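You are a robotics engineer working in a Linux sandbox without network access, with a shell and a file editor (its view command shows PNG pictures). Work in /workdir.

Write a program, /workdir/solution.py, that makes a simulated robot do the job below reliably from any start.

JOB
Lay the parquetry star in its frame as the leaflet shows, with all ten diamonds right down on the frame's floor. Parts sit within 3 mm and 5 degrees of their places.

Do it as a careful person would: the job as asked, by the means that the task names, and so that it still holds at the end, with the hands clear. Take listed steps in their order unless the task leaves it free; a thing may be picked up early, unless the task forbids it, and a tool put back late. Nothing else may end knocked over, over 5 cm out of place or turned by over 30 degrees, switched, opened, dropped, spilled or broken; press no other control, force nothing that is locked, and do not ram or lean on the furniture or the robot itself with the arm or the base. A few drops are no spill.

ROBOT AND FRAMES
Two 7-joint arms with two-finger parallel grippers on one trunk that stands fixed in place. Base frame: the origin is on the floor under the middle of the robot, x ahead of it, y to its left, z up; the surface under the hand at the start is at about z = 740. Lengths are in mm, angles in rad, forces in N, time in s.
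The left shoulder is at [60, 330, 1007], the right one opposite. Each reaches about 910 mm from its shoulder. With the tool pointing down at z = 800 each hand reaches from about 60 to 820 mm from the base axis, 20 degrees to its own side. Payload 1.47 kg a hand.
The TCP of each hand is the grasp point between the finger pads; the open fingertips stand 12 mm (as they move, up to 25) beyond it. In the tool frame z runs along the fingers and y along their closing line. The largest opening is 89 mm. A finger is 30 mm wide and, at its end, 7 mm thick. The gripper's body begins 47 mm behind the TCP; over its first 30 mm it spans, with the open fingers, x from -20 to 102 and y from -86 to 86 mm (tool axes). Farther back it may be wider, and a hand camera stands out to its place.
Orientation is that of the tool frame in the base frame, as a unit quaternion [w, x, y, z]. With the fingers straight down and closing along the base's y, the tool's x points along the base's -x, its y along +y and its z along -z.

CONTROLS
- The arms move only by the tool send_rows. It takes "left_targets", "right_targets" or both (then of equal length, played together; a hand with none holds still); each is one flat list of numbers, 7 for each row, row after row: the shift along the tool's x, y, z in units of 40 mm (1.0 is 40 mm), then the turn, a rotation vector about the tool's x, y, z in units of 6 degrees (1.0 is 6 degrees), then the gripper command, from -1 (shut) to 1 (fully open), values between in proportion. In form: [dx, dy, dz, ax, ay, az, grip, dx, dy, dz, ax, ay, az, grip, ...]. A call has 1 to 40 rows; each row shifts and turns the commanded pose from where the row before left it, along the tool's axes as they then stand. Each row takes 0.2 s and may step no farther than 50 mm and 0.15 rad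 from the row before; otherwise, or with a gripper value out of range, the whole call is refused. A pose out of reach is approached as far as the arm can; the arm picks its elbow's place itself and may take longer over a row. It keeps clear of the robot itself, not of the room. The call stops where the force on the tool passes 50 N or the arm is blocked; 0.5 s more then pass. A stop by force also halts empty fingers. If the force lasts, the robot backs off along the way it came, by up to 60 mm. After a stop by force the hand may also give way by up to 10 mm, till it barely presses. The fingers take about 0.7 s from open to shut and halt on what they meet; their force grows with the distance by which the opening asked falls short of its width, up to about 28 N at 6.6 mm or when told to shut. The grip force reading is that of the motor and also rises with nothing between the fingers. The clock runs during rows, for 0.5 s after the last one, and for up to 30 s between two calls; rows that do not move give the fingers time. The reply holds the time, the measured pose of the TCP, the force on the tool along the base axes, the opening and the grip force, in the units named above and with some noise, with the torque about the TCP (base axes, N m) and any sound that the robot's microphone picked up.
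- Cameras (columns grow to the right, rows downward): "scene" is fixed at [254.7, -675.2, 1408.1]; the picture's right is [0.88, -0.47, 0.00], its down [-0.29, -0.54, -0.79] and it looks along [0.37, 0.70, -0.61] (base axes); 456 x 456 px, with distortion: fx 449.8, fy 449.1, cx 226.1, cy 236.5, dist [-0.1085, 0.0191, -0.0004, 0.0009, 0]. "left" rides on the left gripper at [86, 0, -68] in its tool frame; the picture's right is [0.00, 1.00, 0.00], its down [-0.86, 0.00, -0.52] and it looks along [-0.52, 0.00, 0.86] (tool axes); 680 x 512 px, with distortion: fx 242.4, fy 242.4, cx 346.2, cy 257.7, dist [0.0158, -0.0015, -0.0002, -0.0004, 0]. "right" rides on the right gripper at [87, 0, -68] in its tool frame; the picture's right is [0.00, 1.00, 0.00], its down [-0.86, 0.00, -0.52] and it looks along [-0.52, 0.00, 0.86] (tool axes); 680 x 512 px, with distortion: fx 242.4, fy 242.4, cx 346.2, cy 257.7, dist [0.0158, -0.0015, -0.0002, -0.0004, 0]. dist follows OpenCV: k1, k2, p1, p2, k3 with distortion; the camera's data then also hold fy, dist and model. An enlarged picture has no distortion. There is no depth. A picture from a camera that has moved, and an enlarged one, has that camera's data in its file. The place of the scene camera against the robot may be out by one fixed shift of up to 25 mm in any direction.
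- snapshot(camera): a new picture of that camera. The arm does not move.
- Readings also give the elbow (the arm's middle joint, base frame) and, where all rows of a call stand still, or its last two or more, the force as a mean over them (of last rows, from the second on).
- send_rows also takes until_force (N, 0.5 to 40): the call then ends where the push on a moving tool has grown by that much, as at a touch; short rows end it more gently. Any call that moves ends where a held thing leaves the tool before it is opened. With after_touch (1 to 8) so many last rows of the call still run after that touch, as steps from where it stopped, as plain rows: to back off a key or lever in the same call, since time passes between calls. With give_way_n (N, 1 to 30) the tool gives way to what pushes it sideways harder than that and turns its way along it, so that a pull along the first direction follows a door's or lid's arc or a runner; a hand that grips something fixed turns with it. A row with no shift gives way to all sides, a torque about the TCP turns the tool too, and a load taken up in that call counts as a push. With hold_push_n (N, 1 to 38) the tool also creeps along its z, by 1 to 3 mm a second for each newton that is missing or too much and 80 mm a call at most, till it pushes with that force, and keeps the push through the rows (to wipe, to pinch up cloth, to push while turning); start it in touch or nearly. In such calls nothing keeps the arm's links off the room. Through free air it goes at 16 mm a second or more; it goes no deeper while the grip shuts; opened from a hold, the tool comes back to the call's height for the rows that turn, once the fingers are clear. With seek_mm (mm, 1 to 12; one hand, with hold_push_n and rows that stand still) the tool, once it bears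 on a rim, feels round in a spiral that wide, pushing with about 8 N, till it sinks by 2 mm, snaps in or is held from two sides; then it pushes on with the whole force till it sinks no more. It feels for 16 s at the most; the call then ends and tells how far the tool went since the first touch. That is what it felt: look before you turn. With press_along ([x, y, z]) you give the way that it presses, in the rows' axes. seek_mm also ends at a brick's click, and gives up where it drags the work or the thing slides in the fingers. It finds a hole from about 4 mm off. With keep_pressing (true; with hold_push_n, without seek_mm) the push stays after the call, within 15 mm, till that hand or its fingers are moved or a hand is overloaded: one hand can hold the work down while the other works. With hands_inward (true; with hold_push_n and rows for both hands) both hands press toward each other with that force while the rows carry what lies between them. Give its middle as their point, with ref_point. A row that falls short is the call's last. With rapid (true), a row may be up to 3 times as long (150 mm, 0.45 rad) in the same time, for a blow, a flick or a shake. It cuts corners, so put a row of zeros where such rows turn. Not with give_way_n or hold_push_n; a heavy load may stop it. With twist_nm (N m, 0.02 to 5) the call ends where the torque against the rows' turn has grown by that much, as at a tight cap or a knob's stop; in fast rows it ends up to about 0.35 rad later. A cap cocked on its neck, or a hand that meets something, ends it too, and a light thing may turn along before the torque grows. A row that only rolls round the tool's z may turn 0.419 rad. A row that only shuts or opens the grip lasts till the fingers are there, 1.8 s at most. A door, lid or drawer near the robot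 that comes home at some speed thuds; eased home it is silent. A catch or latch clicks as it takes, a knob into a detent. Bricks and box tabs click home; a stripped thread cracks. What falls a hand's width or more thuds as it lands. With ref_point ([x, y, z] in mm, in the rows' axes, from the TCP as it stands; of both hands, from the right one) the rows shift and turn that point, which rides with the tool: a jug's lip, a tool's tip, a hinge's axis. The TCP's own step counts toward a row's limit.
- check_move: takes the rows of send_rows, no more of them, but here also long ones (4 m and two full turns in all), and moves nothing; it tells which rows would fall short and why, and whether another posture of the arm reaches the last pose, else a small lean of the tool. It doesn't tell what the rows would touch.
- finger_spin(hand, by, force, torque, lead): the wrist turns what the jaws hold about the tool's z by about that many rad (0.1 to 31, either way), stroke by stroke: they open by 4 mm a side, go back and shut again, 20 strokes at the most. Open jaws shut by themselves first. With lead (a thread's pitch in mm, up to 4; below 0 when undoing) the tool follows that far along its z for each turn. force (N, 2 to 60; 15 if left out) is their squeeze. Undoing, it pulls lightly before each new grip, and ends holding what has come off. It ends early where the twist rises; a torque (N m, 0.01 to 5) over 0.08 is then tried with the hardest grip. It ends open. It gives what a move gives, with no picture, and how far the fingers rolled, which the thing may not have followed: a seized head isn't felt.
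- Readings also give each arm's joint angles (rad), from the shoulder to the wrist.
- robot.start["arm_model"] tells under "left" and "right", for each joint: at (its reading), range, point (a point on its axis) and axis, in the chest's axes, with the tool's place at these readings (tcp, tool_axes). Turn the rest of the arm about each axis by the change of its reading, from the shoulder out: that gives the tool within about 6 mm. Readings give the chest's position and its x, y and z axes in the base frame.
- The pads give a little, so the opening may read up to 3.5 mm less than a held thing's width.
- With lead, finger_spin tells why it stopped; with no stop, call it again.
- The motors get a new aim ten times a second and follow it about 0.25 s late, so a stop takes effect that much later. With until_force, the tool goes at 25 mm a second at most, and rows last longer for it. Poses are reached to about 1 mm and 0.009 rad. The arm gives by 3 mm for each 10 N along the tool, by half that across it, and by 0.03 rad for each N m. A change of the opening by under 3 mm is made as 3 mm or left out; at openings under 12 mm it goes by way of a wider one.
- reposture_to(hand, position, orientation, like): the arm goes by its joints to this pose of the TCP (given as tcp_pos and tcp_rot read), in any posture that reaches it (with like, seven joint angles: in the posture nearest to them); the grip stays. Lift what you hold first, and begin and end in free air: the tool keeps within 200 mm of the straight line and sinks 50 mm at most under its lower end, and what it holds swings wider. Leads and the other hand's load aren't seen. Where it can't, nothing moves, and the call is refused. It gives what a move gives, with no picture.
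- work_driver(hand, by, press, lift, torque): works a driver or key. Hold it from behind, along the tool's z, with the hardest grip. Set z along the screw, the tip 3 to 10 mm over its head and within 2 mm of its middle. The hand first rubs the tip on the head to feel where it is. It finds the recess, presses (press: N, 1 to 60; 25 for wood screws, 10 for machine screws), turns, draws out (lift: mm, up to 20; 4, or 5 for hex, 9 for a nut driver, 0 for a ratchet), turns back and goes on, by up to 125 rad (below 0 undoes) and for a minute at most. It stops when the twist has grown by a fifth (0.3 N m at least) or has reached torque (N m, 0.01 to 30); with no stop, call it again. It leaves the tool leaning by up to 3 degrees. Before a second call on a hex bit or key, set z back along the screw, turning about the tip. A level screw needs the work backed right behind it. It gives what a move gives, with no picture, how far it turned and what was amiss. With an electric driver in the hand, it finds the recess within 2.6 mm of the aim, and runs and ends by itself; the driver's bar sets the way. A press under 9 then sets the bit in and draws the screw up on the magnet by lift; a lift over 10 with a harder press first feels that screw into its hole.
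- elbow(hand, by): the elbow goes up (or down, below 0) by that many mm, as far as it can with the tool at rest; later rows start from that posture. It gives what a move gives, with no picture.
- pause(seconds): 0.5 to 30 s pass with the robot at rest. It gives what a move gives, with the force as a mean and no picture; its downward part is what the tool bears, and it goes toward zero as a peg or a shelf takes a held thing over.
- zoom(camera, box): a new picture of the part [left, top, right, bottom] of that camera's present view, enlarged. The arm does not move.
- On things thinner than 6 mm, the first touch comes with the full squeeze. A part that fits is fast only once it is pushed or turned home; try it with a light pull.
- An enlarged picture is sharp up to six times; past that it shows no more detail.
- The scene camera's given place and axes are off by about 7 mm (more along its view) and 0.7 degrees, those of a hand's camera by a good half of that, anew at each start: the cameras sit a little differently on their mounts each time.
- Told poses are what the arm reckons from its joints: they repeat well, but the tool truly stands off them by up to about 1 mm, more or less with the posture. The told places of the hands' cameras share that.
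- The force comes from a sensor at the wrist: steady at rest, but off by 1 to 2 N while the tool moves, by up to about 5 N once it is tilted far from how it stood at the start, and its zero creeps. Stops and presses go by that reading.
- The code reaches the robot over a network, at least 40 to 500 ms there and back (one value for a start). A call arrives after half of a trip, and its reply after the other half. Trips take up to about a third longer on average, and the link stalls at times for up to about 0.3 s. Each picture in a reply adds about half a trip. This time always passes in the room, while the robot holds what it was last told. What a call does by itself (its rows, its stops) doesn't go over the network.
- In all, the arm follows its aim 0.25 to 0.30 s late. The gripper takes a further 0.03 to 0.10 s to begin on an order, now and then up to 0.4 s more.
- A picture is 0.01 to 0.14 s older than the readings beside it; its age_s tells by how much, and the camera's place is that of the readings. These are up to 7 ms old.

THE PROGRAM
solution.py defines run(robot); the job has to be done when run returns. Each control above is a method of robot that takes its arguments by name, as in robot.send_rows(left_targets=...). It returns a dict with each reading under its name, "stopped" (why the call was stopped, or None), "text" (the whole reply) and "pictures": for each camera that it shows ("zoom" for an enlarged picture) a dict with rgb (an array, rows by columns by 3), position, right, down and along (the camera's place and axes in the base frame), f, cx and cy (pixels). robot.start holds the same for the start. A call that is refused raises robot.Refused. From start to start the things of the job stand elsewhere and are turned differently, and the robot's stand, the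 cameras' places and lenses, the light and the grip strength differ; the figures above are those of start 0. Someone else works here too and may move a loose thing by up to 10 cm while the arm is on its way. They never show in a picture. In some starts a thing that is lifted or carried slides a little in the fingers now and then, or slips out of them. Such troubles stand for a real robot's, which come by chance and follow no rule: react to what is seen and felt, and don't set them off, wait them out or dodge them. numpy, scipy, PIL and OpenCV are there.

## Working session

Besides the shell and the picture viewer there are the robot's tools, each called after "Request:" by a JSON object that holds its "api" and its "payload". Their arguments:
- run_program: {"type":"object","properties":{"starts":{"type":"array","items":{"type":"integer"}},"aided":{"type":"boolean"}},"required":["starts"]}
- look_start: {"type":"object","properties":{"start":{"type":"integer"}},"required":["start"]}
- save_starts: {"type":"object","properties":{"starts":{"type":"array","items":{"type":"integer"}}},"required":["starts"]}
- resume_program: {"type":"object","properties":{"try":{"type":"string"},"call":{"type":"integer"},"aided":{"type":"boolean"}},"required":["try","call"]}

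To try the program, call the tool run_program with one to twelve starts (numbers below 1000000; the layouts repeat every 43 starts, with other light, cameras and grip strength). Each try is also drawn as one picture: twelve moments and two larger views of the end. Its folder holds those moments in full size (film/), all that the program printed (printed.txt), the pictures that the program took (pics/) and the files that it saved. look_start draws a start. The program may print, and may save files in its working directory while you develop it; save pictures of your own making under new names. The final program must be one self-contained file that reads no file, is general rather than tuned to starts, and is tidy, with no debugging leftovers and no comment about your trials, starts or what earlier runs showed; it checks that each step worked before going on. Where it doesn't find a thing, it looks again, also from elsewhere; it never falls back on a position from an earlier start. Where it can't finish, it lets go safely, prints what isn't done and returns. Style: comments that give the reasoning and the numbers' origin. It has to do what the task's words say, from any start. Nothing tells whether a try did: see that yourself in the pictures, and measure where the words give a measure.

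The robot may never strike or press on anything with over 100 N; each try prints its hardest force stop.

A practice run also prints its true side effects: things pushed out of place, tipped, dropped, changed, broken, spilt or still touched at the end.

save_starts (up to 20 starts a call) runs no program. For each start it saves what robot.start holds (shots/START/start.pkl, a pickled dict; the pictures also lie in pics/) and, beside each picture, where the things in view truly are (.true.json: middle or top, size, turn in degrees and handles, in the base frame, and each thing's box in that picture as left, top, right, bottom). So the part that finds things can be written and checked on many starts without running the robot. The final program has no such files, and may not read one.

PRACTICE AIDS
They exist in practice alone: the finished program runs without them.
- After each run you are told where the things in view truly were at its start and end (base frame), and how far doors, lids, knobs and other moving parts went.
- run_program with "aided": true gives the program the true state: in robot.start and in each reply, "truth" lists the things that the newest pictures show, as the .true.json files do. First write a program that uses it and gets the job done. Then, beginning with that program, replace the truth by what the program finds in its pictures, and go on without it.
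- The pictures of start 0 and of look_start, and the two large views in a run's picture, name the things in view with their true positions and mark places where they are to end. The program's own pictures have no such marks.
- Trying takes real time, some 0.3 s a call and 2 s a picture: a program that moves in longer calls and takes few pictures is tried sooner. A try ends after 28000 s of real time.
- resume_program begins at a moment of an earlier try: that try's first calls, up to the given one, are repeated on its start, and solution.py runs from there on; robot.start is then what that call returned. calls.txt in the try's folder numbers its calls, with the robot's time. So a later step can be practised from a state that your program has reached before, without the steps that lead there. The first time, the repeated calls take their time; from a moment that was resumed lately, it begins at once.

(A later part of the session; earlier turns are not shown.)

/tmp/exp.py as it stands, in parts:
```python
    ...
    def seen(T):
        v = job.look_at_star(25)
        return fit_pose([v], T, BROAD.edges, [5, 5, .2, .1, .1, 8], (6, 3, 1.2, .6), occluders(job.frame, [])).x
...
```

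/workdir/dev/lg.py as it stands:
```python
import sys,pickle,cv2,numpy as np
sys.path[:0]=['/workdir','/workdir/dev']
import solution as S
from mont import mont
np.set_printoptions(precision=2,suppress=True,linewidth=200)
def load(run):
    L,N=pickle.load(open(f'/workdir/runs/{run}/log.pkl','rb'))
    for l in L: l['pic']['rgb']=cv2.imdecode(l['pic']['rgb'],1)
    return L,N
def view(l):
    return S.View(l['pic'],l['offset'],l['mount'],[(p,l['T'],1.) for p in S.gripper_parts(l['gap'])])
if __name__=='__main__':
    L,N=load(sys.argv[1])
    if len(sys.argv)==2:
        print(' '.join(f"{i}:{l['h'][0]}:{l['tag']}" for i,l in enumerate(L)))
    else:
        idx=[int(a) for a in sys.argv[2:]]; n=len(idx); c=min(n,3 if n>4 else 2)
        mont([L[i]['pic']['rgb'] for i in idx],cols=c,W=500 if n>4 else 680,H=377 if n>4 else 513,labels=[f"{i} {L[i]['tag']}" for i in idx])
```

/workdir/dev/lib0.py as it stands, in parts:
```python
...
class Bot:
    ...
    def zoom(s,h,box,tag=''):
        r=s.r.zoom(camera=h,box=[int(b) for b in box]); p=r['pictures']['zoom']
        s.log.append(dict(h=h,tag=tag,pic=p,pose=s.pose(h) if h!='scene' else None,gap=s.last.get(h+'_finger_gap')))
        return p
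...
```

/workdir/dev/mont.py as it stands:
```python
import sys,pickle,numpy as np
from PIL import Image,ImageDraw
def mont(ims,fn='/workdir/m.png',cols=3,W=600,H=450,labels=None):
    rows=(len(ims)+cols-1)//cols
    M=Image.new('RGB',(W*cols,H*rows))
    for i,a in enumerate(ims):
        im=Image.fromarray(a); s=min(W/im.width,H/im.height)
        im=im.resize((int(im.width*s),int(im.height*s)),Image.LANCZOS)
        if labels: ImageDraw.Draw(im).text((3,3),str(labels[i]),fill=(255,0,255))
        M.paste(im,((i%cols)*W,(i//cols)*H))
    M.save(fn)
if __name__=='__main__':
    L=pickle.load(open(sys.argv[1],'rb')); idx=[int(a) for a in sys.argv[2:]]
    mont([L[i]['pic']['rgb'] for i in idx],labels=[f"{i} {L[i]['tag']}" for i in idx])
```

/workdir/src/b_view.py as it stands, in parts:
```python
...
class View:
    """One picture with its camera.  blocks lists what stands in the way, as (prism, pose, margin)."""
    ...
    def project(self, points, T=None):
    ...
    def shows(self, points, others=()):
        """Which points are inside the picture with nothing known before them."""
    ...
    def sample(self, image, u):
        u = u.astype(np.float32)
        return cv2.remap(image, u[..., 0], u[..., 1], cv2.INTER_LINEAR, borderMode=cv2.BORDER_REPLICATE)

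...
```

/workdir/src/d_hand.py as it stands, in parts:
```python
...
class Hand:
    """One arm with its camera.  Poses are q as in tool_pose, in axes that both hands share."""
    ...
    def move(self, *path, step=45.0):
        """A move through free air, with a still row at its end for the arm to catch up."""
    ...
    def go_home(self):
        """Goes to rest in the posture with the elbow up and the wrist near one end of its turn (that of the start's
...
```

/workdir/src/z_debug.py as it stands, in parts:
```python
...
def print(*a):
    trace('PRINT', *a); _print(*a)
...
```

```bash
cd /workdir && grep -H faces runs/026_*/trace.txt | cut -c1-120; cd dev; python - <<'E'
from lg import *
import glob,os
for d in sorted(glob.glob('../runs/026_*')):
    L,N=pickle.load(open(d+'/log.pkl','rb')); last=None
    for i,l in enumerate(L):
        t=[(x['name'][:4],x['centre'],x['tilt']) for x in l['truth'] or [] if 'diamond' in x['name'] and x['tilt']>60]
        if t and t!=last: print(os.path.basename(d),i,l['tag'],t)
        last=t
E
```

```text
runs/026_start32/trace.txt:c207 p33 faces 3.23 3.76 2.87 3.45
runs/026_start35/trace.txt:c377 p54 faces 3.09 3.74 2.92 3.36
runs/026_start39/trace.txt:c337 p48 faces 3.68 3.63 3.80 3.75
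runs/026_start41/trace.txt:c218 p34 faces 3.66 3.63 3.76 3.76
runs/026_start42/trace.txt:c356 p51 faces 3.58 3.72 3.49 3.60
runs/026_start42/trace.txt:c436 p64 faces 3.70 3.45 3.77 3.52
026_start32 30 inspect [('slim', [669.0, 3.0, 775.0], 90)]
026_start32 33 pick [('slim', [671.0, 3.0, 797.0], 89)]
026_start35 43 inspect [('slim', [501.0, 159.0, 753.0], 180)]
026_start35 46 lay [('slim', [533.0, 89.0, 794.0], 180)]
026_start35 47 inspect [('slim', [532.0, 88.0, 761.0], 180)]
026_start35 49 <lambda> [('slim', [532.0, 88.0, 761.0], 180), ('slim', [427.0, -84.0, 754.0], 90)]
026_start35 54 pick [('slim', [532.0, 88.0, 761.0], 180), ('slim', [427.0, -83.0, 795.0], 91)]
026_start35 55 <lambda> [('slim', [532.0, 88.0, 761.0], 180)]
026_start39 45 inspect [('slim', [528.0, -145.0, 774.0], 71)]
026_start39 48 pick [('slim', [528.0, -145.0, 799.0], 71)]
026_start41 31 inspect [('slim', [656.0, -9.0, 774.0], 70)]
026_start41 34 pick [('slim', [656.0, -9.0, 800.0], 69)]
026_start42 48 inspect [('slim', [558.0, 63.0, 757.0], 90)]
026_start42 51 pick [('slim', [558.0, 63.0, 797.0], 90)]
026_start42 61 inspect [('slim', [608.0, -179.0, 754.0], 90)]
026_start42 64 pick [('slim', [608.0, -180.0, 798.0], 89)]
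```

View /workdir/runs/026_start39/film.png

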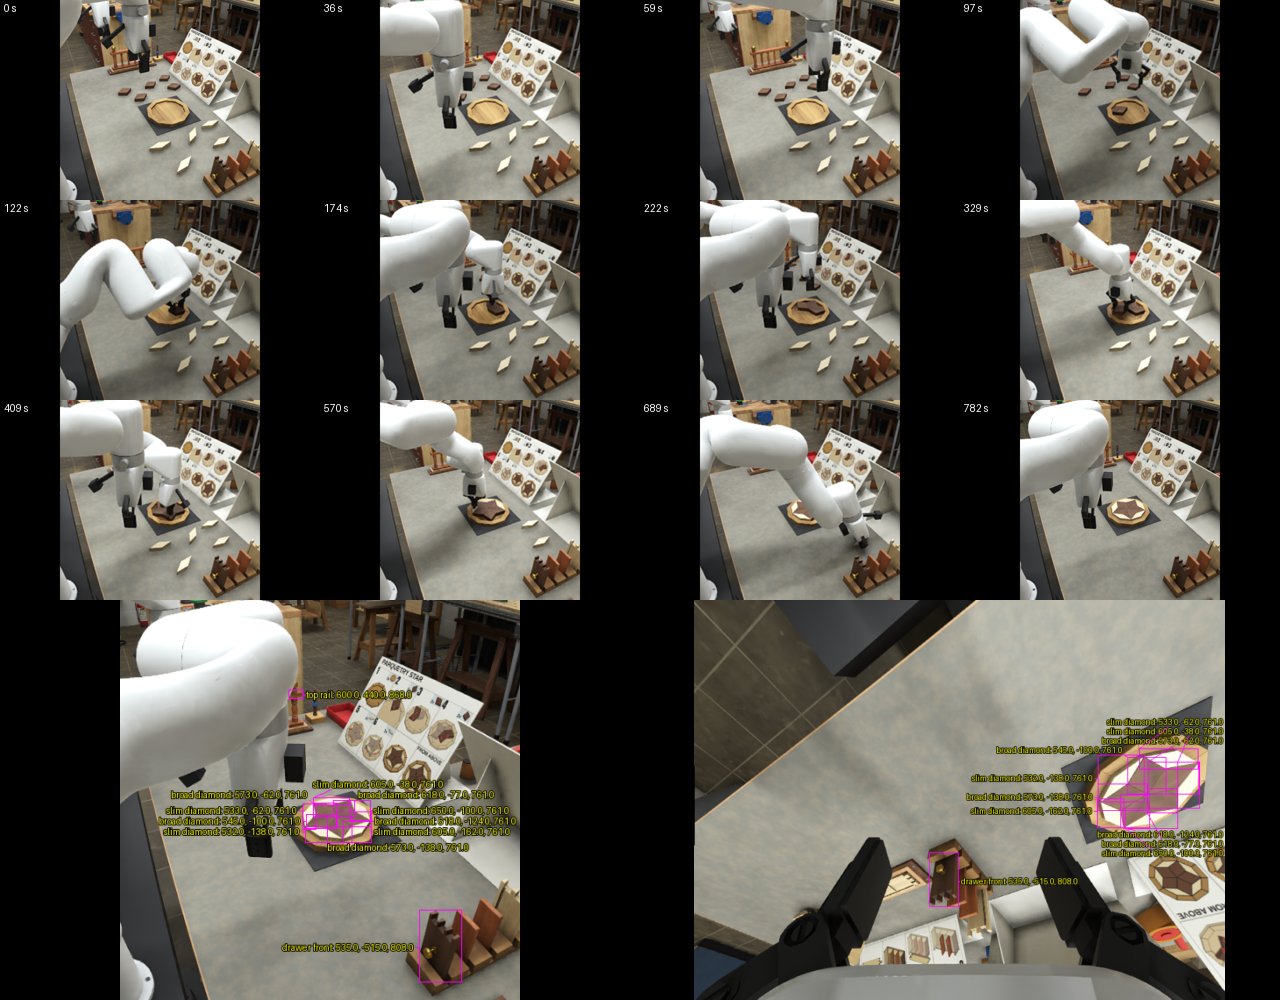

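```bash
cd /workdir/dev && ls; python - <<'E'
import json,glob
for s in (0,5,39):
  for f in sorted(glob.glob(f'/workdir/shots/{s}/pics/*.true.json')):
    print(s,f[-20:],[t for t in json.load(open(f))['things'] if 'leaflet' in t['name']])
E
```

```text
cal_left.pkl
cal_right.pkl
e1.py
e2.py
e3.py
e4.py
ed.py
ev.py
held.pkl
heldR.pkl
lg.py
lib0.py
lib1.py
mkheld.py
mkres.py
mont.py
ov.py
room.py
sm.py
t1.py
t10.py
t11.py
t12.py
t13.py
t14.py
t2.py
t20.py
t21.py
t22.py
t23.py
t24.py
t3.py
t4.py
t5.py
t6.py
t7.py
t8.py
t9.py
td.py
td2.py
tf.py
th.py
truth.py
v0.py
v1.py
0 s/000_left.true.json []
0 /000_right.true.json []
0 /000_scene.true.json []
5 s/000_left.true.json []
5 /000_right.true.json []
5 /000_scene.true.json []
39 s/000_left.true.json []
39 /000_right.true.json []
39 /000_scene.true.json []
```

```bash
cd /workdir/dev && cat > t25.py <<'E'
from lg import *
import glob,os
ims=[];labs=[];seen=set()
for d in sorted(glob.glob('../runs/02[346]_*')):
    s=int(d.split('start')[-1])
    if s in seen: continue
    L,N=pickle.load(open(d+'/log.pkl','rb')); F=N['frame']
    if F is None: continue
    best=None
    # leaflet plane: foot 190 mm beyond the frame's middle, leaning back
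    o=np.array([F[0,3]+190,F[1,3],740.]); up=np.array([0.63,0,0.777]); right=np.array([0,-1.,0])
    u,v=np.meshgrid(np.linspace(-110,110,220),np.linspace(190,0,190)); P=o+(u[...,None]-10)*right+v[...,None]*up
    for l in L:
        if l['tag'] not in('survey_side','inspect','find_frame','look_again','calibrate'): continue
        l['pic']['rgb']=cv2.imdecode(l['pic']['rgb'],1); V=view(l); ok=V.shows(P[70::8,110::8].reshape(-1,3)).mean()
        sc=ok*4+V.f[0]/np.linalg.norm(V.eye-P[130,160])*(ok>.9)
        if best is None or sc>best[0]: best=(sc,V)
    V=best[1]; ims.append(V.sample(V.rgb,V.project(P)).clip(0,255).astype(np.uint8)); labs.append(str(s)); seen.add(s)
mont(ims,cols=7,W=220,H=190,labels=labs)
E
python t25.py
```

```text
(no output)
```

View /workdir/m.png

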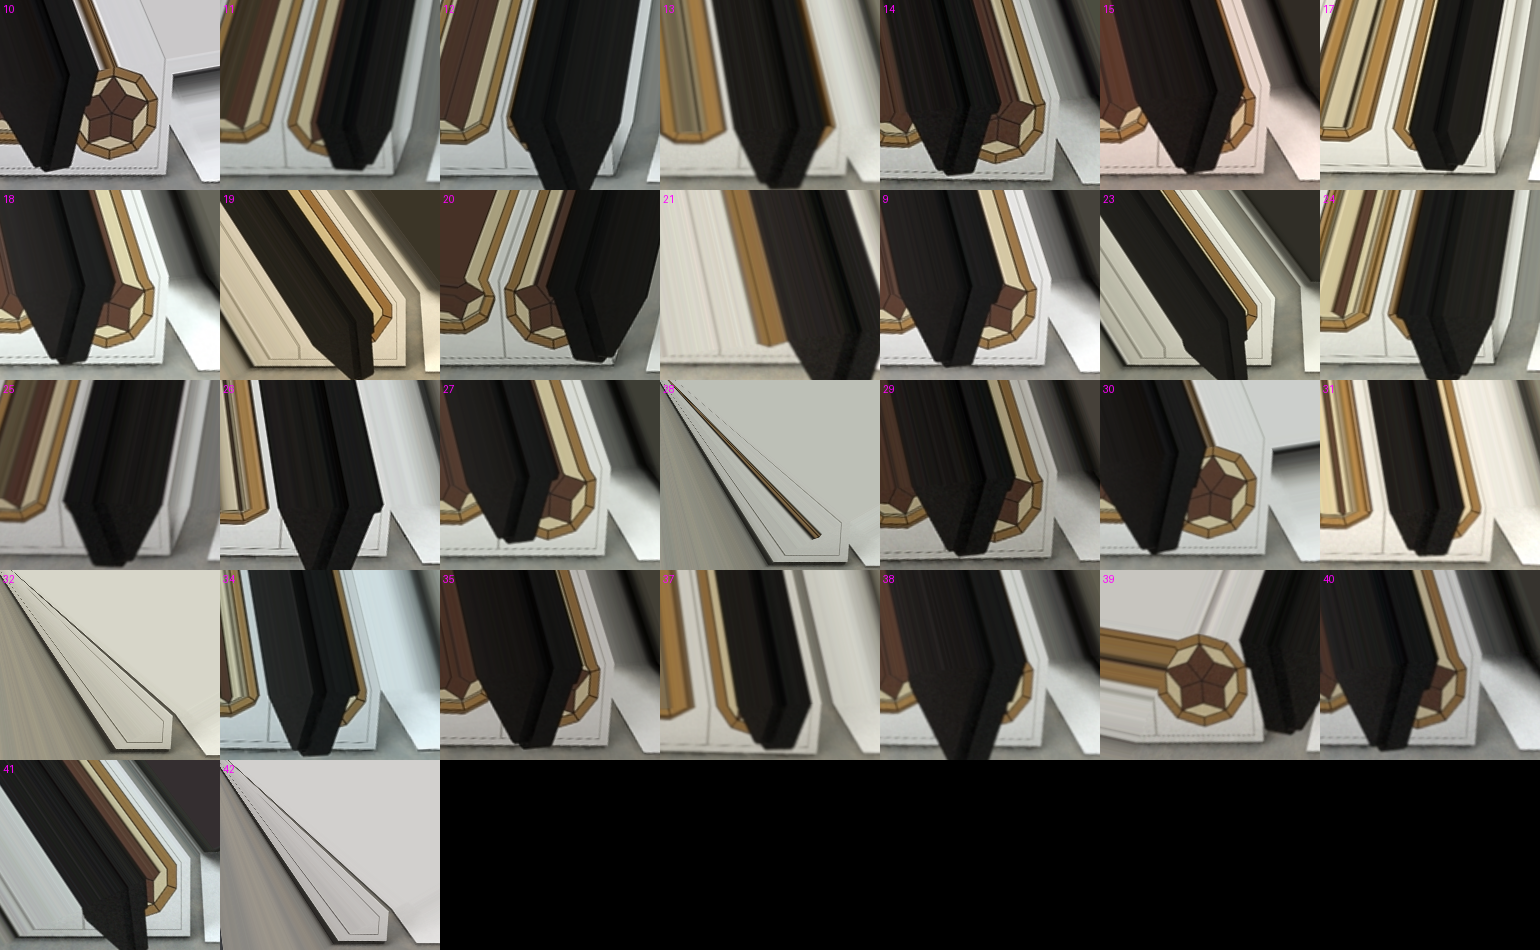

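```bash
cd /workdir && ls pics | head -30; ls -la m1.png; cat src/a_geom.py src/b_view.py src/c_find.py src/d_hand.py > solution.py; cat >> solution.py <<'E'
def trace(*a): pass
def run(robot):
    h=Hand(robot,'left'); r=Hand(robot,'right'); r.go_home(); h.go_home()
    h.move([600,190,1010,10,-45,0])
    for n,box in enumerate(([0,0,680,512],[100,0,580,360])):
        p=robot.zoom(camera='left',box=box)['pictures']['zoom']
        import pickle; pickle.dump(p,open('leaf%d.pkl'%n,'wb'))
    h.move([560,190,1060,10,-60,0])
    p=robot.zoom(camera='left',box=[100,0,580,360])['pictures']['zoom']; pickle.dump(p,open('leaf2.pkl','wb'))
E
```

```text
-rw-r--r-- 1 agent agent 2825693 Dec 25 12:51 m1.png
```

View /workdir/start0/pics/000_scene.png

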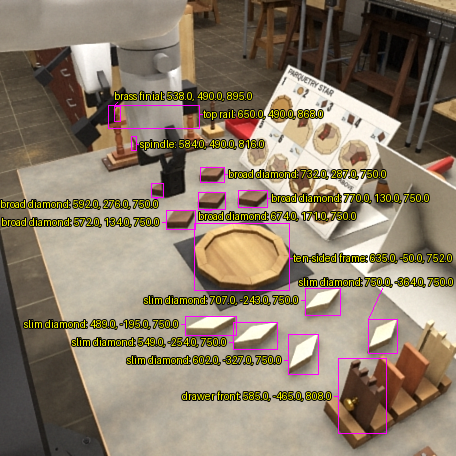

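```bash
cd /workdir && cat src/a_geom.py src/b_view.py src/c_find.py src/d_hand.py > solution.py; cat >> solution.py <<'E'
def trace(*a): pass
def run(robot):
    import pickle
    h=Hand(robot,'left'); r=Hand(robot,'right'); r.go_home(); h.go_home()
    s=robot.snapshot(camera='scene')['pictures']['scene']; v=View(s,np.zeros(3),np.zeros(6),[])
    y=[t for t in robot.start['truth'] if 'finial' in t['name']][0]['centre']
    c=np.array([y[0]+97+300,y[1]-540+110,870]); u=v.project(c)
    p=robot.zoom(camera='scene',box=[int(x) for x in np.clip(np.r_[u-100,u+100],0,456)])['pictures']['zoom']
    pickle.dump((p,y),open('leaf.pkl','wb'))
E
```

```text
(no output)
```

Request:
{"api": "run_program", "payload": {"starts": [0,30], "aided": true}}

```text
start 0: the program ran to its end; ended at 5 s after 4 calls; force stops 0; side effects: none; picture: runs/027_start0/film.png
truly, at the start (base frame, mm): broad diamond middle [572.0, 134.0, 750.0], turned -81.0 degrees; broad diamond middle [592.0, 276.0, 750.0], turned -98.0 degrees; broad diamond middle [674.0, 171.0, 750.0], turned -87.0 degrees; broad diamond middle [770.0, 130.0, 750.0], turned -99.0 degrees; broad diamond middle [732.0, 287.0, 750.0], turned -86.0 degrees; slim diamond middle [489.0, -195.0, 750.0], turned -101.0 degrees; slim diamond middle [549.0, -254.0, 750.0], turned -88.0 degrees; slim diamond middle [602.0, -327.0, 750.0], turned -67.0 degrees; slim diamond middle [707.0, -243.0, 750.0], turned -83.0 degrees; slim diamond middle [750.0, -364.0, 750.0], turned -75.0 degrees; brass finial middle [538.0, 490.0, 895.0], turned -180.0 degrees; ten-sided frame middle [635.0, -50.0, 752.0], turned -90.0 degrees; spindle middle [584.0, 490.0, 816.0], turned -180.0 degrees; top rail middle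 [650.0, 490.0, 868.0], turned 180.0 degrees; drawer front middle [585.0, -465.0, 808.0], turned 0.0 degrees; spindle middle [628.0, 490.0, 816.0], turned 180.0 degrees
truly, at the end (base frame, mm): broad diamond middle [572.0, 134.0, 750.0], turned -81.0 degrees; broad diamond middle [592.0, 276.0, 750.0], turned -98.0 degrees; broad diamond middle [674.0, 171.0, 750.0], turned -87.0 degrees; broad diamond middle [770.0, 130.0, 750.0], turned -99.0 degrees; broad diamond middle [732.0, 287.0, 750.0], turned -86.0 degrees; slim diamond middle [489.0, -195.0, 750.0], turned -101.0 degrees; slim diamond middle [549.0, -254.0, 750.0], turned -88.0 degrees; slim diamond middle [602.0, -327.0, 750.0], turned -67.0 degrees; slim diamond middle [707.0, -243.0, 750.0], turned -83.0 degrees; slim diamond middle [750.0, -364.0, 750.0], turned -75.0 degrees; brass finial middle [538.0, 490.0, 895.0], turned -180.0 degrees; spindle middle [584.0, 490.0, 816.0], turned -180.0 degrees; drawer front middle [585.0, -465.0, 808.0], turned 0.0 degrees; top rail middle [650.0, 490.0, 868.0], turned 180.0 degrees; spindle middle [628.0, 490.0, 816.0], turned 180.0 degrees; divider middle [645.0, -465.0, 800.0], turned 0.0 degrees

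start 30: the program ran to its end; ended at 4 s after 4 calls; force stops 0; side effects: none; picture: runs/027_start30/film.png
truly, at the start (base frame, mm): broad diamond middle [512.0, 275.0, 750.0], turned -80.0 degrees; broad diamond middle [433.0, 388.0, 750.0], turned -102.0 degrees; broad diamond middle [611.0, 375.0, 750.0], turned -61.0 degrees; broad diamond middle [700.0, 275.0, 750.0], turned -104.0 degrees; broad diamond middle [721.0, 421.0, 750.0], turned -79.0 degrees; slim diamond middle [498.0, -106.0, 750.0], turned -75.0 degrees; slim diamond middle [505.0, -182.0, 750.0], turned -95.0 degrees; slim diamond middle [611.0, -104.0, 750.0], turned -15.0 degrees; slim diamond middle [717.0, -104.0, 750.0], turned -104.0 degrees; slim diamond middle [703.0, -188.0, 750.0], turned -70.0 degrees; ten-sided frame middle [585.0, 100.0, 752.0], turned -90.0 degrees; drawer front middle [535.0, -315.0, 808.0], turned 0.0 degrees; divider middle [595.0, -315.0, 800.0], turned 0.0 degrees; brass finial middle [488.0, 640.0, 895.0], turned -180.0 degrees
truly, at the end (base frame, mm): broad diamond middle [512.0, 275.0, 750.0], turned -80.0 degrees; broad diamond middle [433.0, 388.0, 750.0], turned -102.0 degrees; broad diamond middle [611.0, 375.0, 750.0], turned -61.0 degrees; broad diamond middle [700.0, 275.0, 750.0], turned -104.0 degrees; broad diamond middle [721.0, 421.0, 750.0], turned -79.0 degrees; slim diamond middle [498.0, -106.0, 750.0], turned -75.0 degrees; slim diamond middle [505.0, -182.0, 750.0], turned -95.0 degrees; slim diamond middle [611.0, -104.0, 750.0], turned -15.0 degrees; slim diamond middle [717.0, -104.0, 750.0], turned -104.0 degrees; slim diamond middle [703.0, -188.0, 750.0], turned -70.0 degrees; drawer front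 middle [535.0, -315.0, 808.0], turned 0.0 degrees; divider middle [595.0, -315.0, 800.0], turned 0.0 degrees; brass finial middle [488.0, 640.0, 895.0], turned -180.0 degrees; divider middle [645.0, -315.0, 800.0], turned 0.0 degrees; slotted block middle [620.0, -315.0, 755.0], turned 0.0 degrees; lower drawer side middle [570.0, -530.0, 755.0], turned -90.0 degrees
```

```bash
cd /workdir && ls && ls runs | tail -8 && ls runs/027_start0 runs/027_start0/pics && cat dev/t25.py && cat src/build.sh && wc -l src/*.py
```

```text
dev
m.png
m1.png
pics
runs
shots
solution.py
src
src_v1
src_v2
src_v3
start0
026_start37
026_start38
026_start39
026_start40
026_start41
026_start42
027_start0
027_start30
runs/027_start0:
calls.txt
film
film.png
leaf.pkl
pics
printed.txt
solution.py

runs/027_start0/pics:
000_left.json
000_left.png
000_right.json
000_right.png
000_scene.json
000_scene.png
003_scene.json
003_scene.png
004_zoom.json
004_zoom.png
from lg import *
import glob,os
ims=[];labs=[];seen=set()
for d in sorted(glob.glob('../runs/02[346]_*')):
    s=int(d.split('start')[-1])
    if s in seen: continue
    L,N=pickle.load(open(d+'/log.pkl','rb')); F=N['frame']
    if F is None: continue
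    best=None
    # leaflet plane: foot 190 mm beyond the frame's middle, leaning back
    o=np.array([F[0,3]+190,F[1,3],740.]); up=np.array([0.63,0,0.777]); right=np.array([0,-1.,0])
    u,v=np.meshgrid(np.linspace(-110,110,220),np.linspace(190,0,190)); P=o+(u[...,None]-10)*right+v[...,None]*up
    for l in L:
        if l['tag'] not in('survey_side','inspect','find_frame','look_again','calibrate'): continue
        l['pic']['rgb']=cv2.imdecode(l['pic']['rgb'],1); V=view(l); ok=V.shows(P[70::8,110::8].reshape(-1,3)).mean()
        sc=ok*4+V.f[0]/np.linalg.norm(V.eye-P[130,160])*(ok>.9)
        if best is None or sc>best[0]: best=(sc,V)
    V=best[1]; ims.append(V.sample(V.rgb,V.project(P)).clip(0,255).astype(np.uint8)); labs.append(str(s)); seen.add(s)
mont(ims,cols=7,W=220,H=190,labels=labs)
cd /workdir/src; cat a_geom.py b_view.py c_find.py d_hand.py e_job.py z_debug.py > ../solution.py; cd ..; python -c "import solution"
  242 src/a_geom.py
  180 src/b_view.py
  252 src/c_find.py
  163 src/d_hand.py
  750 src/e_job.py
   75 src/z_debug.py
 1662 total
```

```bash
cd /workdir && cat src/a_geom.py
```

```text
"""Lays the parquetry star: five broad diamonds round the middle of the frame, five slim ones between their tips.

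The joints of the star are only 0.6 mm wide, finer than the cameras' told places.  So each hand first calibrates
its camera on the empty frame, and each diamond is measured against the frame in one picture while it hangs over
its place.  It then goes in under a force limit, is pressed home, and is checked by touch and by sight.
Lengths are in mm and angles in degrees.
"""
from collections import Counter, namedtuple
from itertools import product

import cv2
import numpy as np
from numpy.linalg import inv, norm
from scipy import ndimage
from scipy.optimize import least_squares
from scipy.spatial.transform import Rotation

# Heights.  The table's is given; each hand ties its own readings to them by touching the frame's floor.
TABLE = 740.0
MAT = TABLE + 3             # the thin mat under the frame
FLOOR = MAT + 8             # the frame's bottom board
RIM = FLOOR + 10
THICK = 20.0                # of a diamond
TOPS = FLOOR + THICK        # of the laid star

# Plan sizes, measured with the hand cameras.
SIDE = 50.0                 # the pattern's edge; each diamond is cut 0.3 smaller all round
INSET = 0.3
TOP_CHAMFER, FOOT_CHAMFER = 0.4, 0.8
FRAME_OUT, FRAME_IN, FRAME_CHAMFER = 97.5, 77.3, 0.8    # from the middle to the flats
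MAT_HALF = 115.0

UP = np.array([0.0, 0.0, 1.0])


class Trouble(Exception):
    """A step did not end as planned; the job looks round and plans anew."""


# ---------------------------------------------------------------------------------------------------- geometry

def turn(degrees):
    """Rotation matrix of a rotation vector in degrees."""
    return cv2.Rodrigues(np.radians(np.asarray(degrees, float)))[0]


def turn_of(R):
    return np.degrees(Rotation.from_matrix(R).as_rotvec())


def pose(place, R=np.eye(3)):
    T = np.eye(4)
    T[:3, :3], T[:3, 3] = R, place
    return T


def flat(x, y, z, yaw):
    return pose([x, y, z], turn([0, 0, yaw]))


def apply(T, points):
    return np.asarray(points, float) @ T[:3, :3].T + T[:3, 3]


def nudge(T, step):
    """T shifted along, and turned about, its own axes."""
    return T @ pose(step[:3], turn(step[3:6]))


def heading(degrees):
    return np.array([np.cos(np.radians(degrees)), np.sin(np.radians(degrees))])


def bearing(v):
    return np.degrees(np.arctan2(v[1], v[0]))


def wrap(degrees, period=360.0):
    return (degrees + period / 2) % period - period / 2


def tilt_of(T):
    return np.degrees(np.arccos(min(abs(T[2, 2]), 1.0)))


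def tool_pose(q):
    """q = x, y, z, yaw, lean (about the closing line), roll.  With all angles 0 the fingers point down."""
    return pose(q[:3], turn([0, 0, q[3]]) @ turn([0, 180 + q[4], 0]) @ turn([q[5], 0, 0]))


def tool_angles(T, near_yaw):
    """The inverse of tool_pose, with the yaw nearest to the given one."""
    yaw, lean, roll = Rotation.from_matrix(turn([0, 180, 0]) @ T[:3, :3]).as_euler('ZYX', degrees=True)
    return np.r_[T[:3, 3], near_yaw + wrap(-yaw - near_yaw), lean, roll]


class Prism:
    """A convex outline (anticlockwise) drawn up from z0 to z1."""

    def __init__(self, outline, z0, z1):
        self.outline = np.array(outline, float)
        self.n = len(self.outline)
        along = np.roll(self.outline, -1, 0) - self.outline
        out = np.c_[along[:, 1], -along[:, 0]] / norm(along, axis=1)[:, None]
        self.normals = np.r_[np.c_[out, np.zeros(self.n)], [UP, -UP]]
        self.levels = np.r_[(out * self.outline).sum(1), z1, -z0]
        self.corners = np.r_[np.c_[self.outline, np.full(self.n, z1)], np.c_[self.outline, np.full(self.n, z0)]]

    def outside_by(self, points):
        """How far points lie outside the nearest face's plane (below 0: inside)."""
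        return (points @ self.normals.T - self.levels).max(-1)

    def hides(self, eye, points, grow):
        """Which sight lines from eye to points pass through the prism, grown all round."""
        room = self.levels + grow - self.normals @ eye
        rate = (points - eye) @ self.normals.T
        t = room / np.where(rate == 0, 1e-9, rate)
        return np.maximum(np.where(rate < 0, t, 0).max(1), 0) < np.minimum(np.where(rate >= 0, t, 1).min(1), 1)

    def edges(self, eye):
        """The edges of a diamond that are seen from eye, as (start, end, slack, side); upright ones have no side."""
        front, n, C, edges = self.normals @ eye > self.levels, self.n, self.corners, []
        for i, N in enumerate(self.normals[:n]):
            j = (i + 1) % n
            if front[i] or front[n]:
                edges.append((*chamfered(C[i], C[j], N, UP, TOP_CHAMFER, eye), i))
            if front[i] or front[n + 1]:
                edges.append((*chamfered(C[n + i], C[n + j], N, -UP, FOOT_CHAMFER, eye), i))
            if front[i] != front[j]:
                edges.append((C[j], C[n + j], 0 * N, -1))
        return edges


def chamfered(a, b, first, second, size, eye):
    """How the edge a-b between two faces with these normals shows.  A chamfer in view may show either of its two
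    lines, so it is given by its middle, with the way from there to them as slack."""
    if (first + second) @ (eye - a) > 0:
        back, slack = size * (first + second) / 2, size * (first - second) / 2
    else:
        back, slack = size * (second if (first - second) @ (eye - a) > 0 else first), np.zeros(3)
    return a - back, b - back, slack


def box(x0, x1, y0, y1, z0, z1):
    return Prism([[x0, y0], [x1, y0], [x1, y1], [x0, y1]], z0, z1)


CORE = 3.0      # a diamond is probed by points this far inside it, which forgives a pose that is a little off


class Diamond(Prism):
    """A kind of diamond, about its middle, with x along its long diagonal."""

    def __init__(self, name, half_angle):
        self.name, self.half_angle = name, half_angle
        h = np.radians(half_angle)
        self.long = SIDE * np.cos(h) - INSET / np.sin(h)
        self.short = self.long * np.tan(h)
        self.width = SIDE * np.sin(2 * h) - 2 * INSET       # between parallel sides
        super().__init__([[self.long, 0], [0, self.short], [-self.long, 0], [0, -self.short]], -THICK / 2, THICK / 2)
        self.skin, self.core = (np.concatenate([self.section(inset, z * (THICK / 2 - inset), 6) for z in (1, 0, -1)])
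                                for inset in (0, CORE))

    def section(self, inset, z, count=5):
        """Points spread over its section at the level z, inset from its sides."""
        size = 1 - 2 * inset / self.width
        u, v = np.meshgrid(*[np.linspace(-size / 2, size / 2, count)] * 2)
        return np.c_[(u + v).ravel() * self.long, (u - v).ravel() * self.short, np.full(count ** 2, z)]

    def upper_part(self, T):
        """The highest third of its core at the pose T."""
        points = apply(T, self.core)
        return points[np.argsort(-points[:, 2])[:len(points) // 3]]

    def slope(self, T):
        """How far it is from resting on one of its faces, lying or standing."""
        return np.degrees(np.arccos(min((self.normals @ T[2, :3]).max(), 1.0)))


BROAD, SLIM = Diamond('broad', 36.0), Diamond('slim', 18.0)
Piece = namedtuple('Piece', 'kind T')

# The frame's own axes: origin in its middle at the rim's height, x through the corner farthest from the robot.
FRAME, HOLLOW = (Prism([heading(36 * i) * flats / np.cos(np.radians(18)) for i in range(10)], low - RIM, 0)
                 for flats, low in ((FRAME_OUT, MAT), (FRAME_IN, FLOOR)))


RIM_PARTS = [Prism([FRAME.outline[i - 1], FRAME.outline[i], HOLLOW.outline[i], HOLLOW.outline[i - 1]], MAT - RIM, 0)
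             for i in range(10)]

# The leaflet's places, in its order.  The broad diamonds meet in the middle, the first at the far right and each
# next one anticlockwise, so that one tip of the star points at the robot; the slim ones follow from the far side on.
LEVEL = FLOOR + THICK / 2 - RIM
PLACES = ([Piece(BROAD, flat(*(SIDE * np.cos(np.radians(36)) * heading(a)), LEVEL, a)) for a in range(-36, 324, 72)]
          + [Piece(SLIM, flat(*(SIDE * (1 + np.sin(np.radians(18))) * heading(a)), LEVEL, a + 90)) for a in range(0, 360, 72)])


def occluders(frame, pieces):
    """The rim and the pieces as things that hide others; a little shrunk, so that a flush neighbour's edge shows."""
    return [(part, frame, -0.3) for part in RIM_PARTS] + [(kind, T, -0.3) for kind, T in pieces]


def frame_edges(eye):
    """The edges of the frame's outer wall that are seen from eye, and the inner edge of its rim."""
    edges = []
    for i in range(10):
        j, N = (i + 1) % 10, FRAME.normals[i]
        a, b, wall_in_view = FRAME.corners[i], FRAME.corners[j], N @ eye > FRAME.levels[i]
        if wall_in_view:
            edges.append((FRAME.corners[10 + i], FRAME.corners[10 + j], 0 * N, i))
        if wall_in_view or (N + UP) @ (eye - a) < 0:
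            edges.append((*chamfered(a, b, N, UP, FRAME_CHAMFER, eye), i))
        else:
            edges.append((a - FRAME_CHAMFER * UP, b - FRAME_CHAMFER * UP, 0 * N, i))
        edges.append((*chamfered(HOLLOW.corners[i], HOLLOW.corners[j], -N, UP, FRAME_CHAMFER, eye), 10 + i))
    return edges


def tip_length(gap):
    """How far the fingertips stand beyond the TCP (they swing on links; measured by touching a flat top)."""
    return np.interp(gap, [0, 29, 48, 62, 89], [24.4, 25.0, 23.3, 20.7, 12.4])


def gripper_parts(gap):
    """Boxes round the gripper in its own axes: the body, then each finger's end, shank, knuckle and links."""
    tip, half = tip_length(gap), gap / 2
    parts = [box(-25, 30, -60, 60, -200, -47)]
    for side in (1, -1):
        for x, y0, y1, z0, z1 in ((15, half + 1, half + 8, tip - 40, tip), (15, half + 1, half + 13, tip - 55, tip - 15),
                                  (17, half + 3, half + 32, tip - 62, tip - 36), (17, half + 5, 90, -70, tip - 55)):
            parts.append(box(-x, x, *sorted((side * y0, side * y1)), z0, z1))
    return parts


def gripper_points(gap):
    """Points on the gripper's outside, in its own axes: fingers and links, then the body and the camera."""
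    tip, half = tip_length(gap), gap / 2
    rings = [(-15, 15, half, tip), (-15, 15, half + 7, tip), (-15, 15, half + 13, tip - 15),
             (-17, 17, half + 32, tip - 36), (-20, 20, half + 42, -25), (-20, 20, half + 42, -77),
             (-20, 110, 50, -47), (-40, 110, 50, -77), (-40, 110, 15, -77), (-45, 110, 50, -180)]
    return np.array([(x, side * y, z) for x0, x1, y, z in rings for x in np.linspace(x0, x1, 7) for side in (1, -1)])
```

View /workdir/runs/027_start0/pics/004_zoom.png

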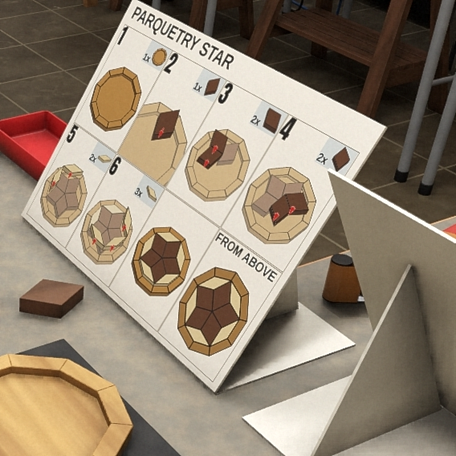

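View /workdir/runs/027_start30/pics/004_zoom.png

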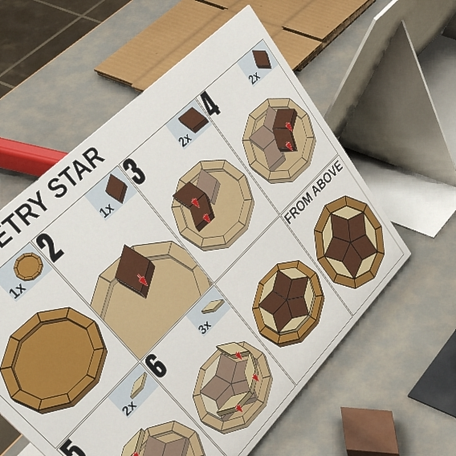

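View /workdir/m1.png

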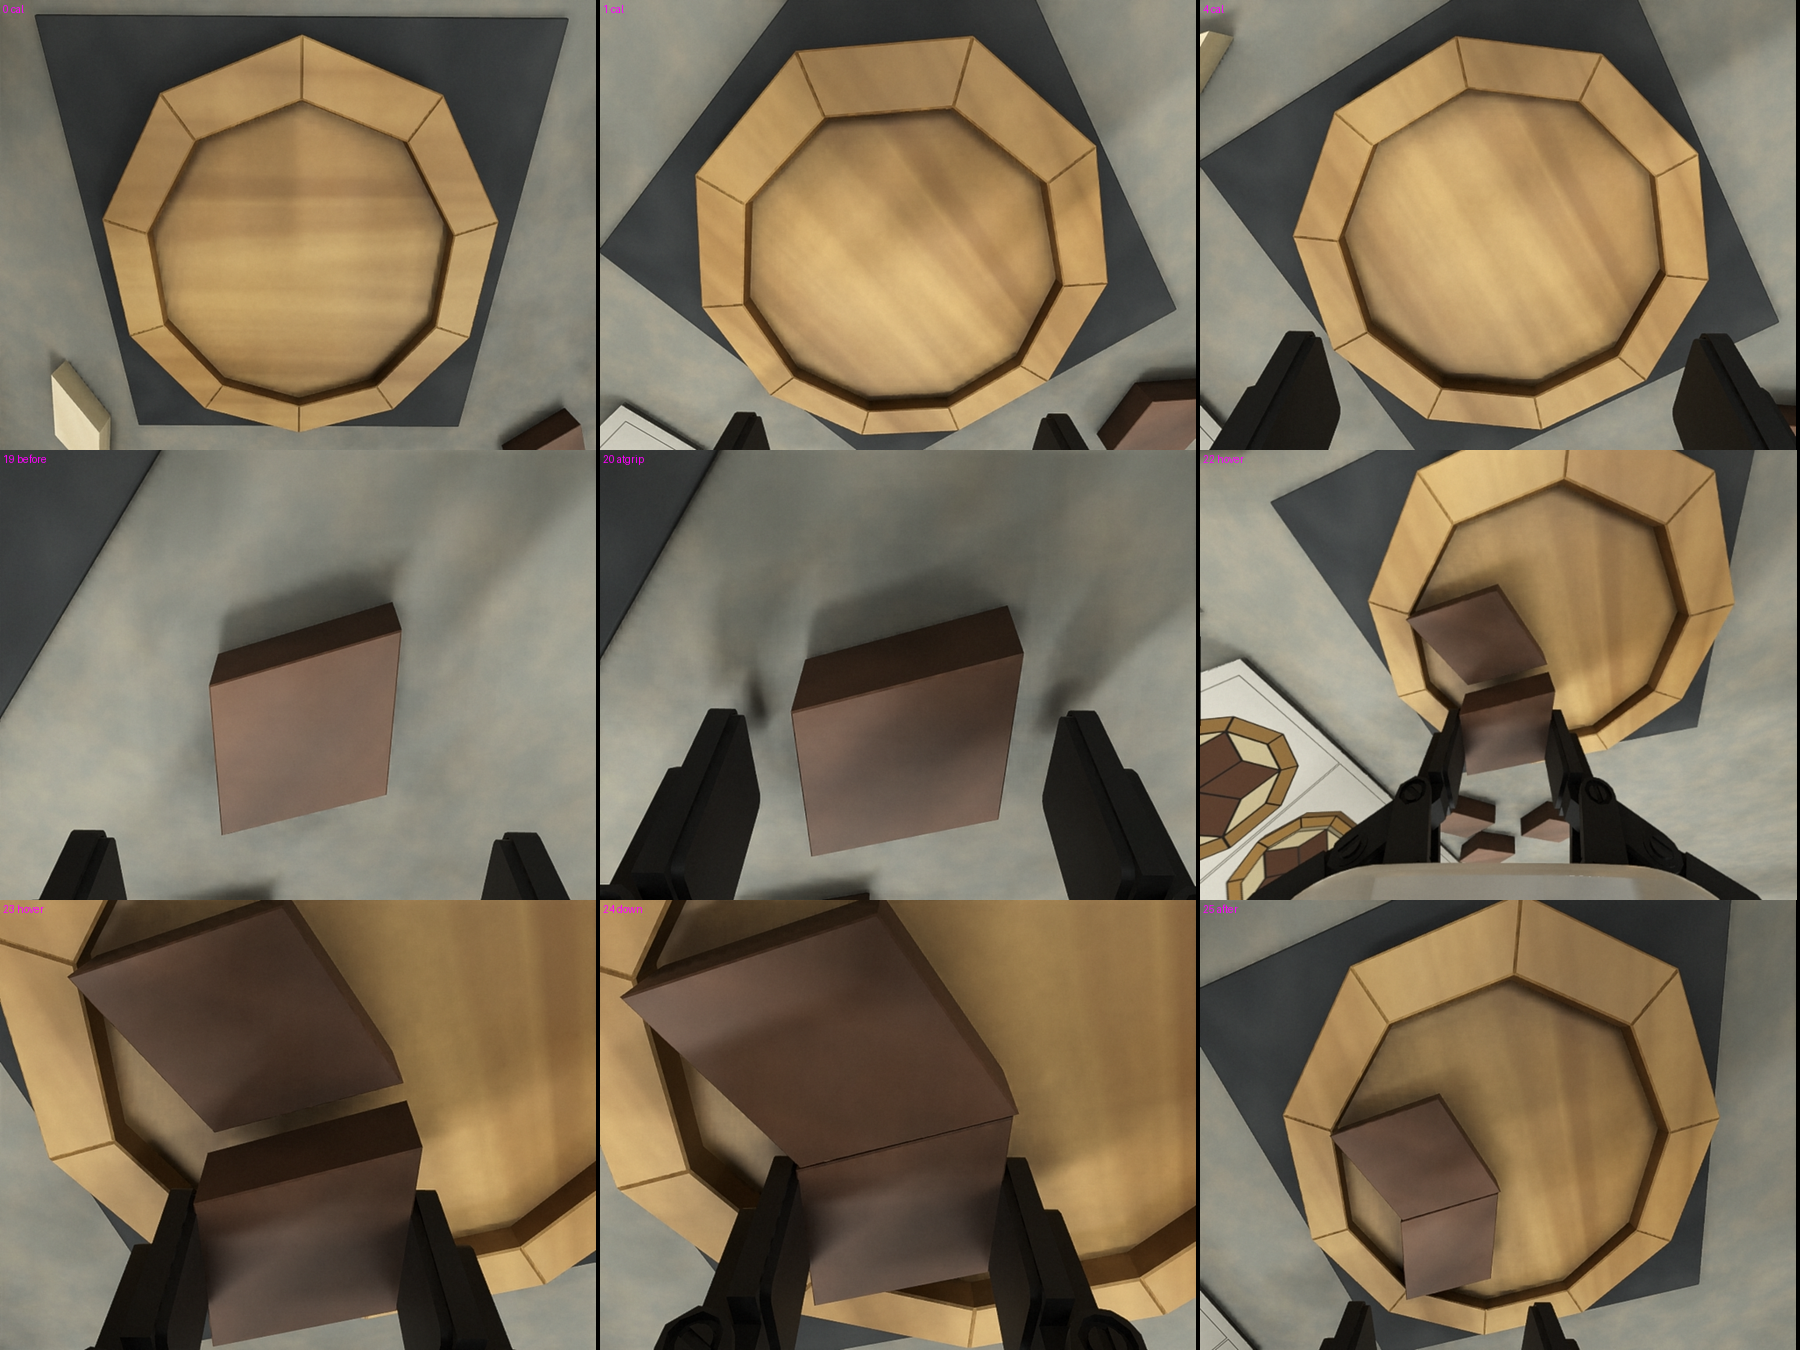

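```bash
cd /workdir && cat > dev/t26.py <<'EOF'
import cv2, numpy as np
im=cv2.imread('runs/027_start0/pics/004_zoom.png')
src=np.float32([[137,-2],[387,127],[217,391],[22,220]])
W,H=1188,840
M=cv2.getPerspectiveTransform(src,np.float32([[0,0],[W,0],[W,H],[0,H]]))
a=cv2.warpPerspective(im,M,(W,H),flags=cv2.INTER_CUBIC)
cv2.imwrite('m.png',a)
im=cv2.imread('runs/027_start30/pics/004_zoom.png')
cv2.imwrite('m2.png',cv2.resize(im,None,fx=2.5,fy=2.5,interpolation=cv2.INTER_CUBIC))
EOF
python dev/t26.py; ls runs | head -40; cat runs/027_start0/printed.txt | head; cat runs/027_start30/pics/004_zoom.json
```

```text
002_start1
005_start0
006_start0
007_start0
008_start0
009_start5
010_start5
011_start0
011_start16
011_start22
011_start33
011_start36
011_start8
012_start5
013_start0
013_start22
013_start33
013_start8
014_start1
014_start2
014_start3
014_start4
014_start6
014_start7
015_start2
016_start8
017_start2
018_start2
019_start2
020_start2
021_start4
022_start7
023_start10
023_start11
023_start12
023_start13
023_start14
023_start15
023_start17
023_start18
{"position": [323.7, 683.2, 1551.2], "right": [-0.8859, -0.4639, 0.0], "down": [-0.3692, 0.7051, -0.6054], "along": [0.2808, -0.5363, -0.7959], "f": 1001.4, "cx": 521.4, "cy": 369.0, "age_s": 0.111}
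```

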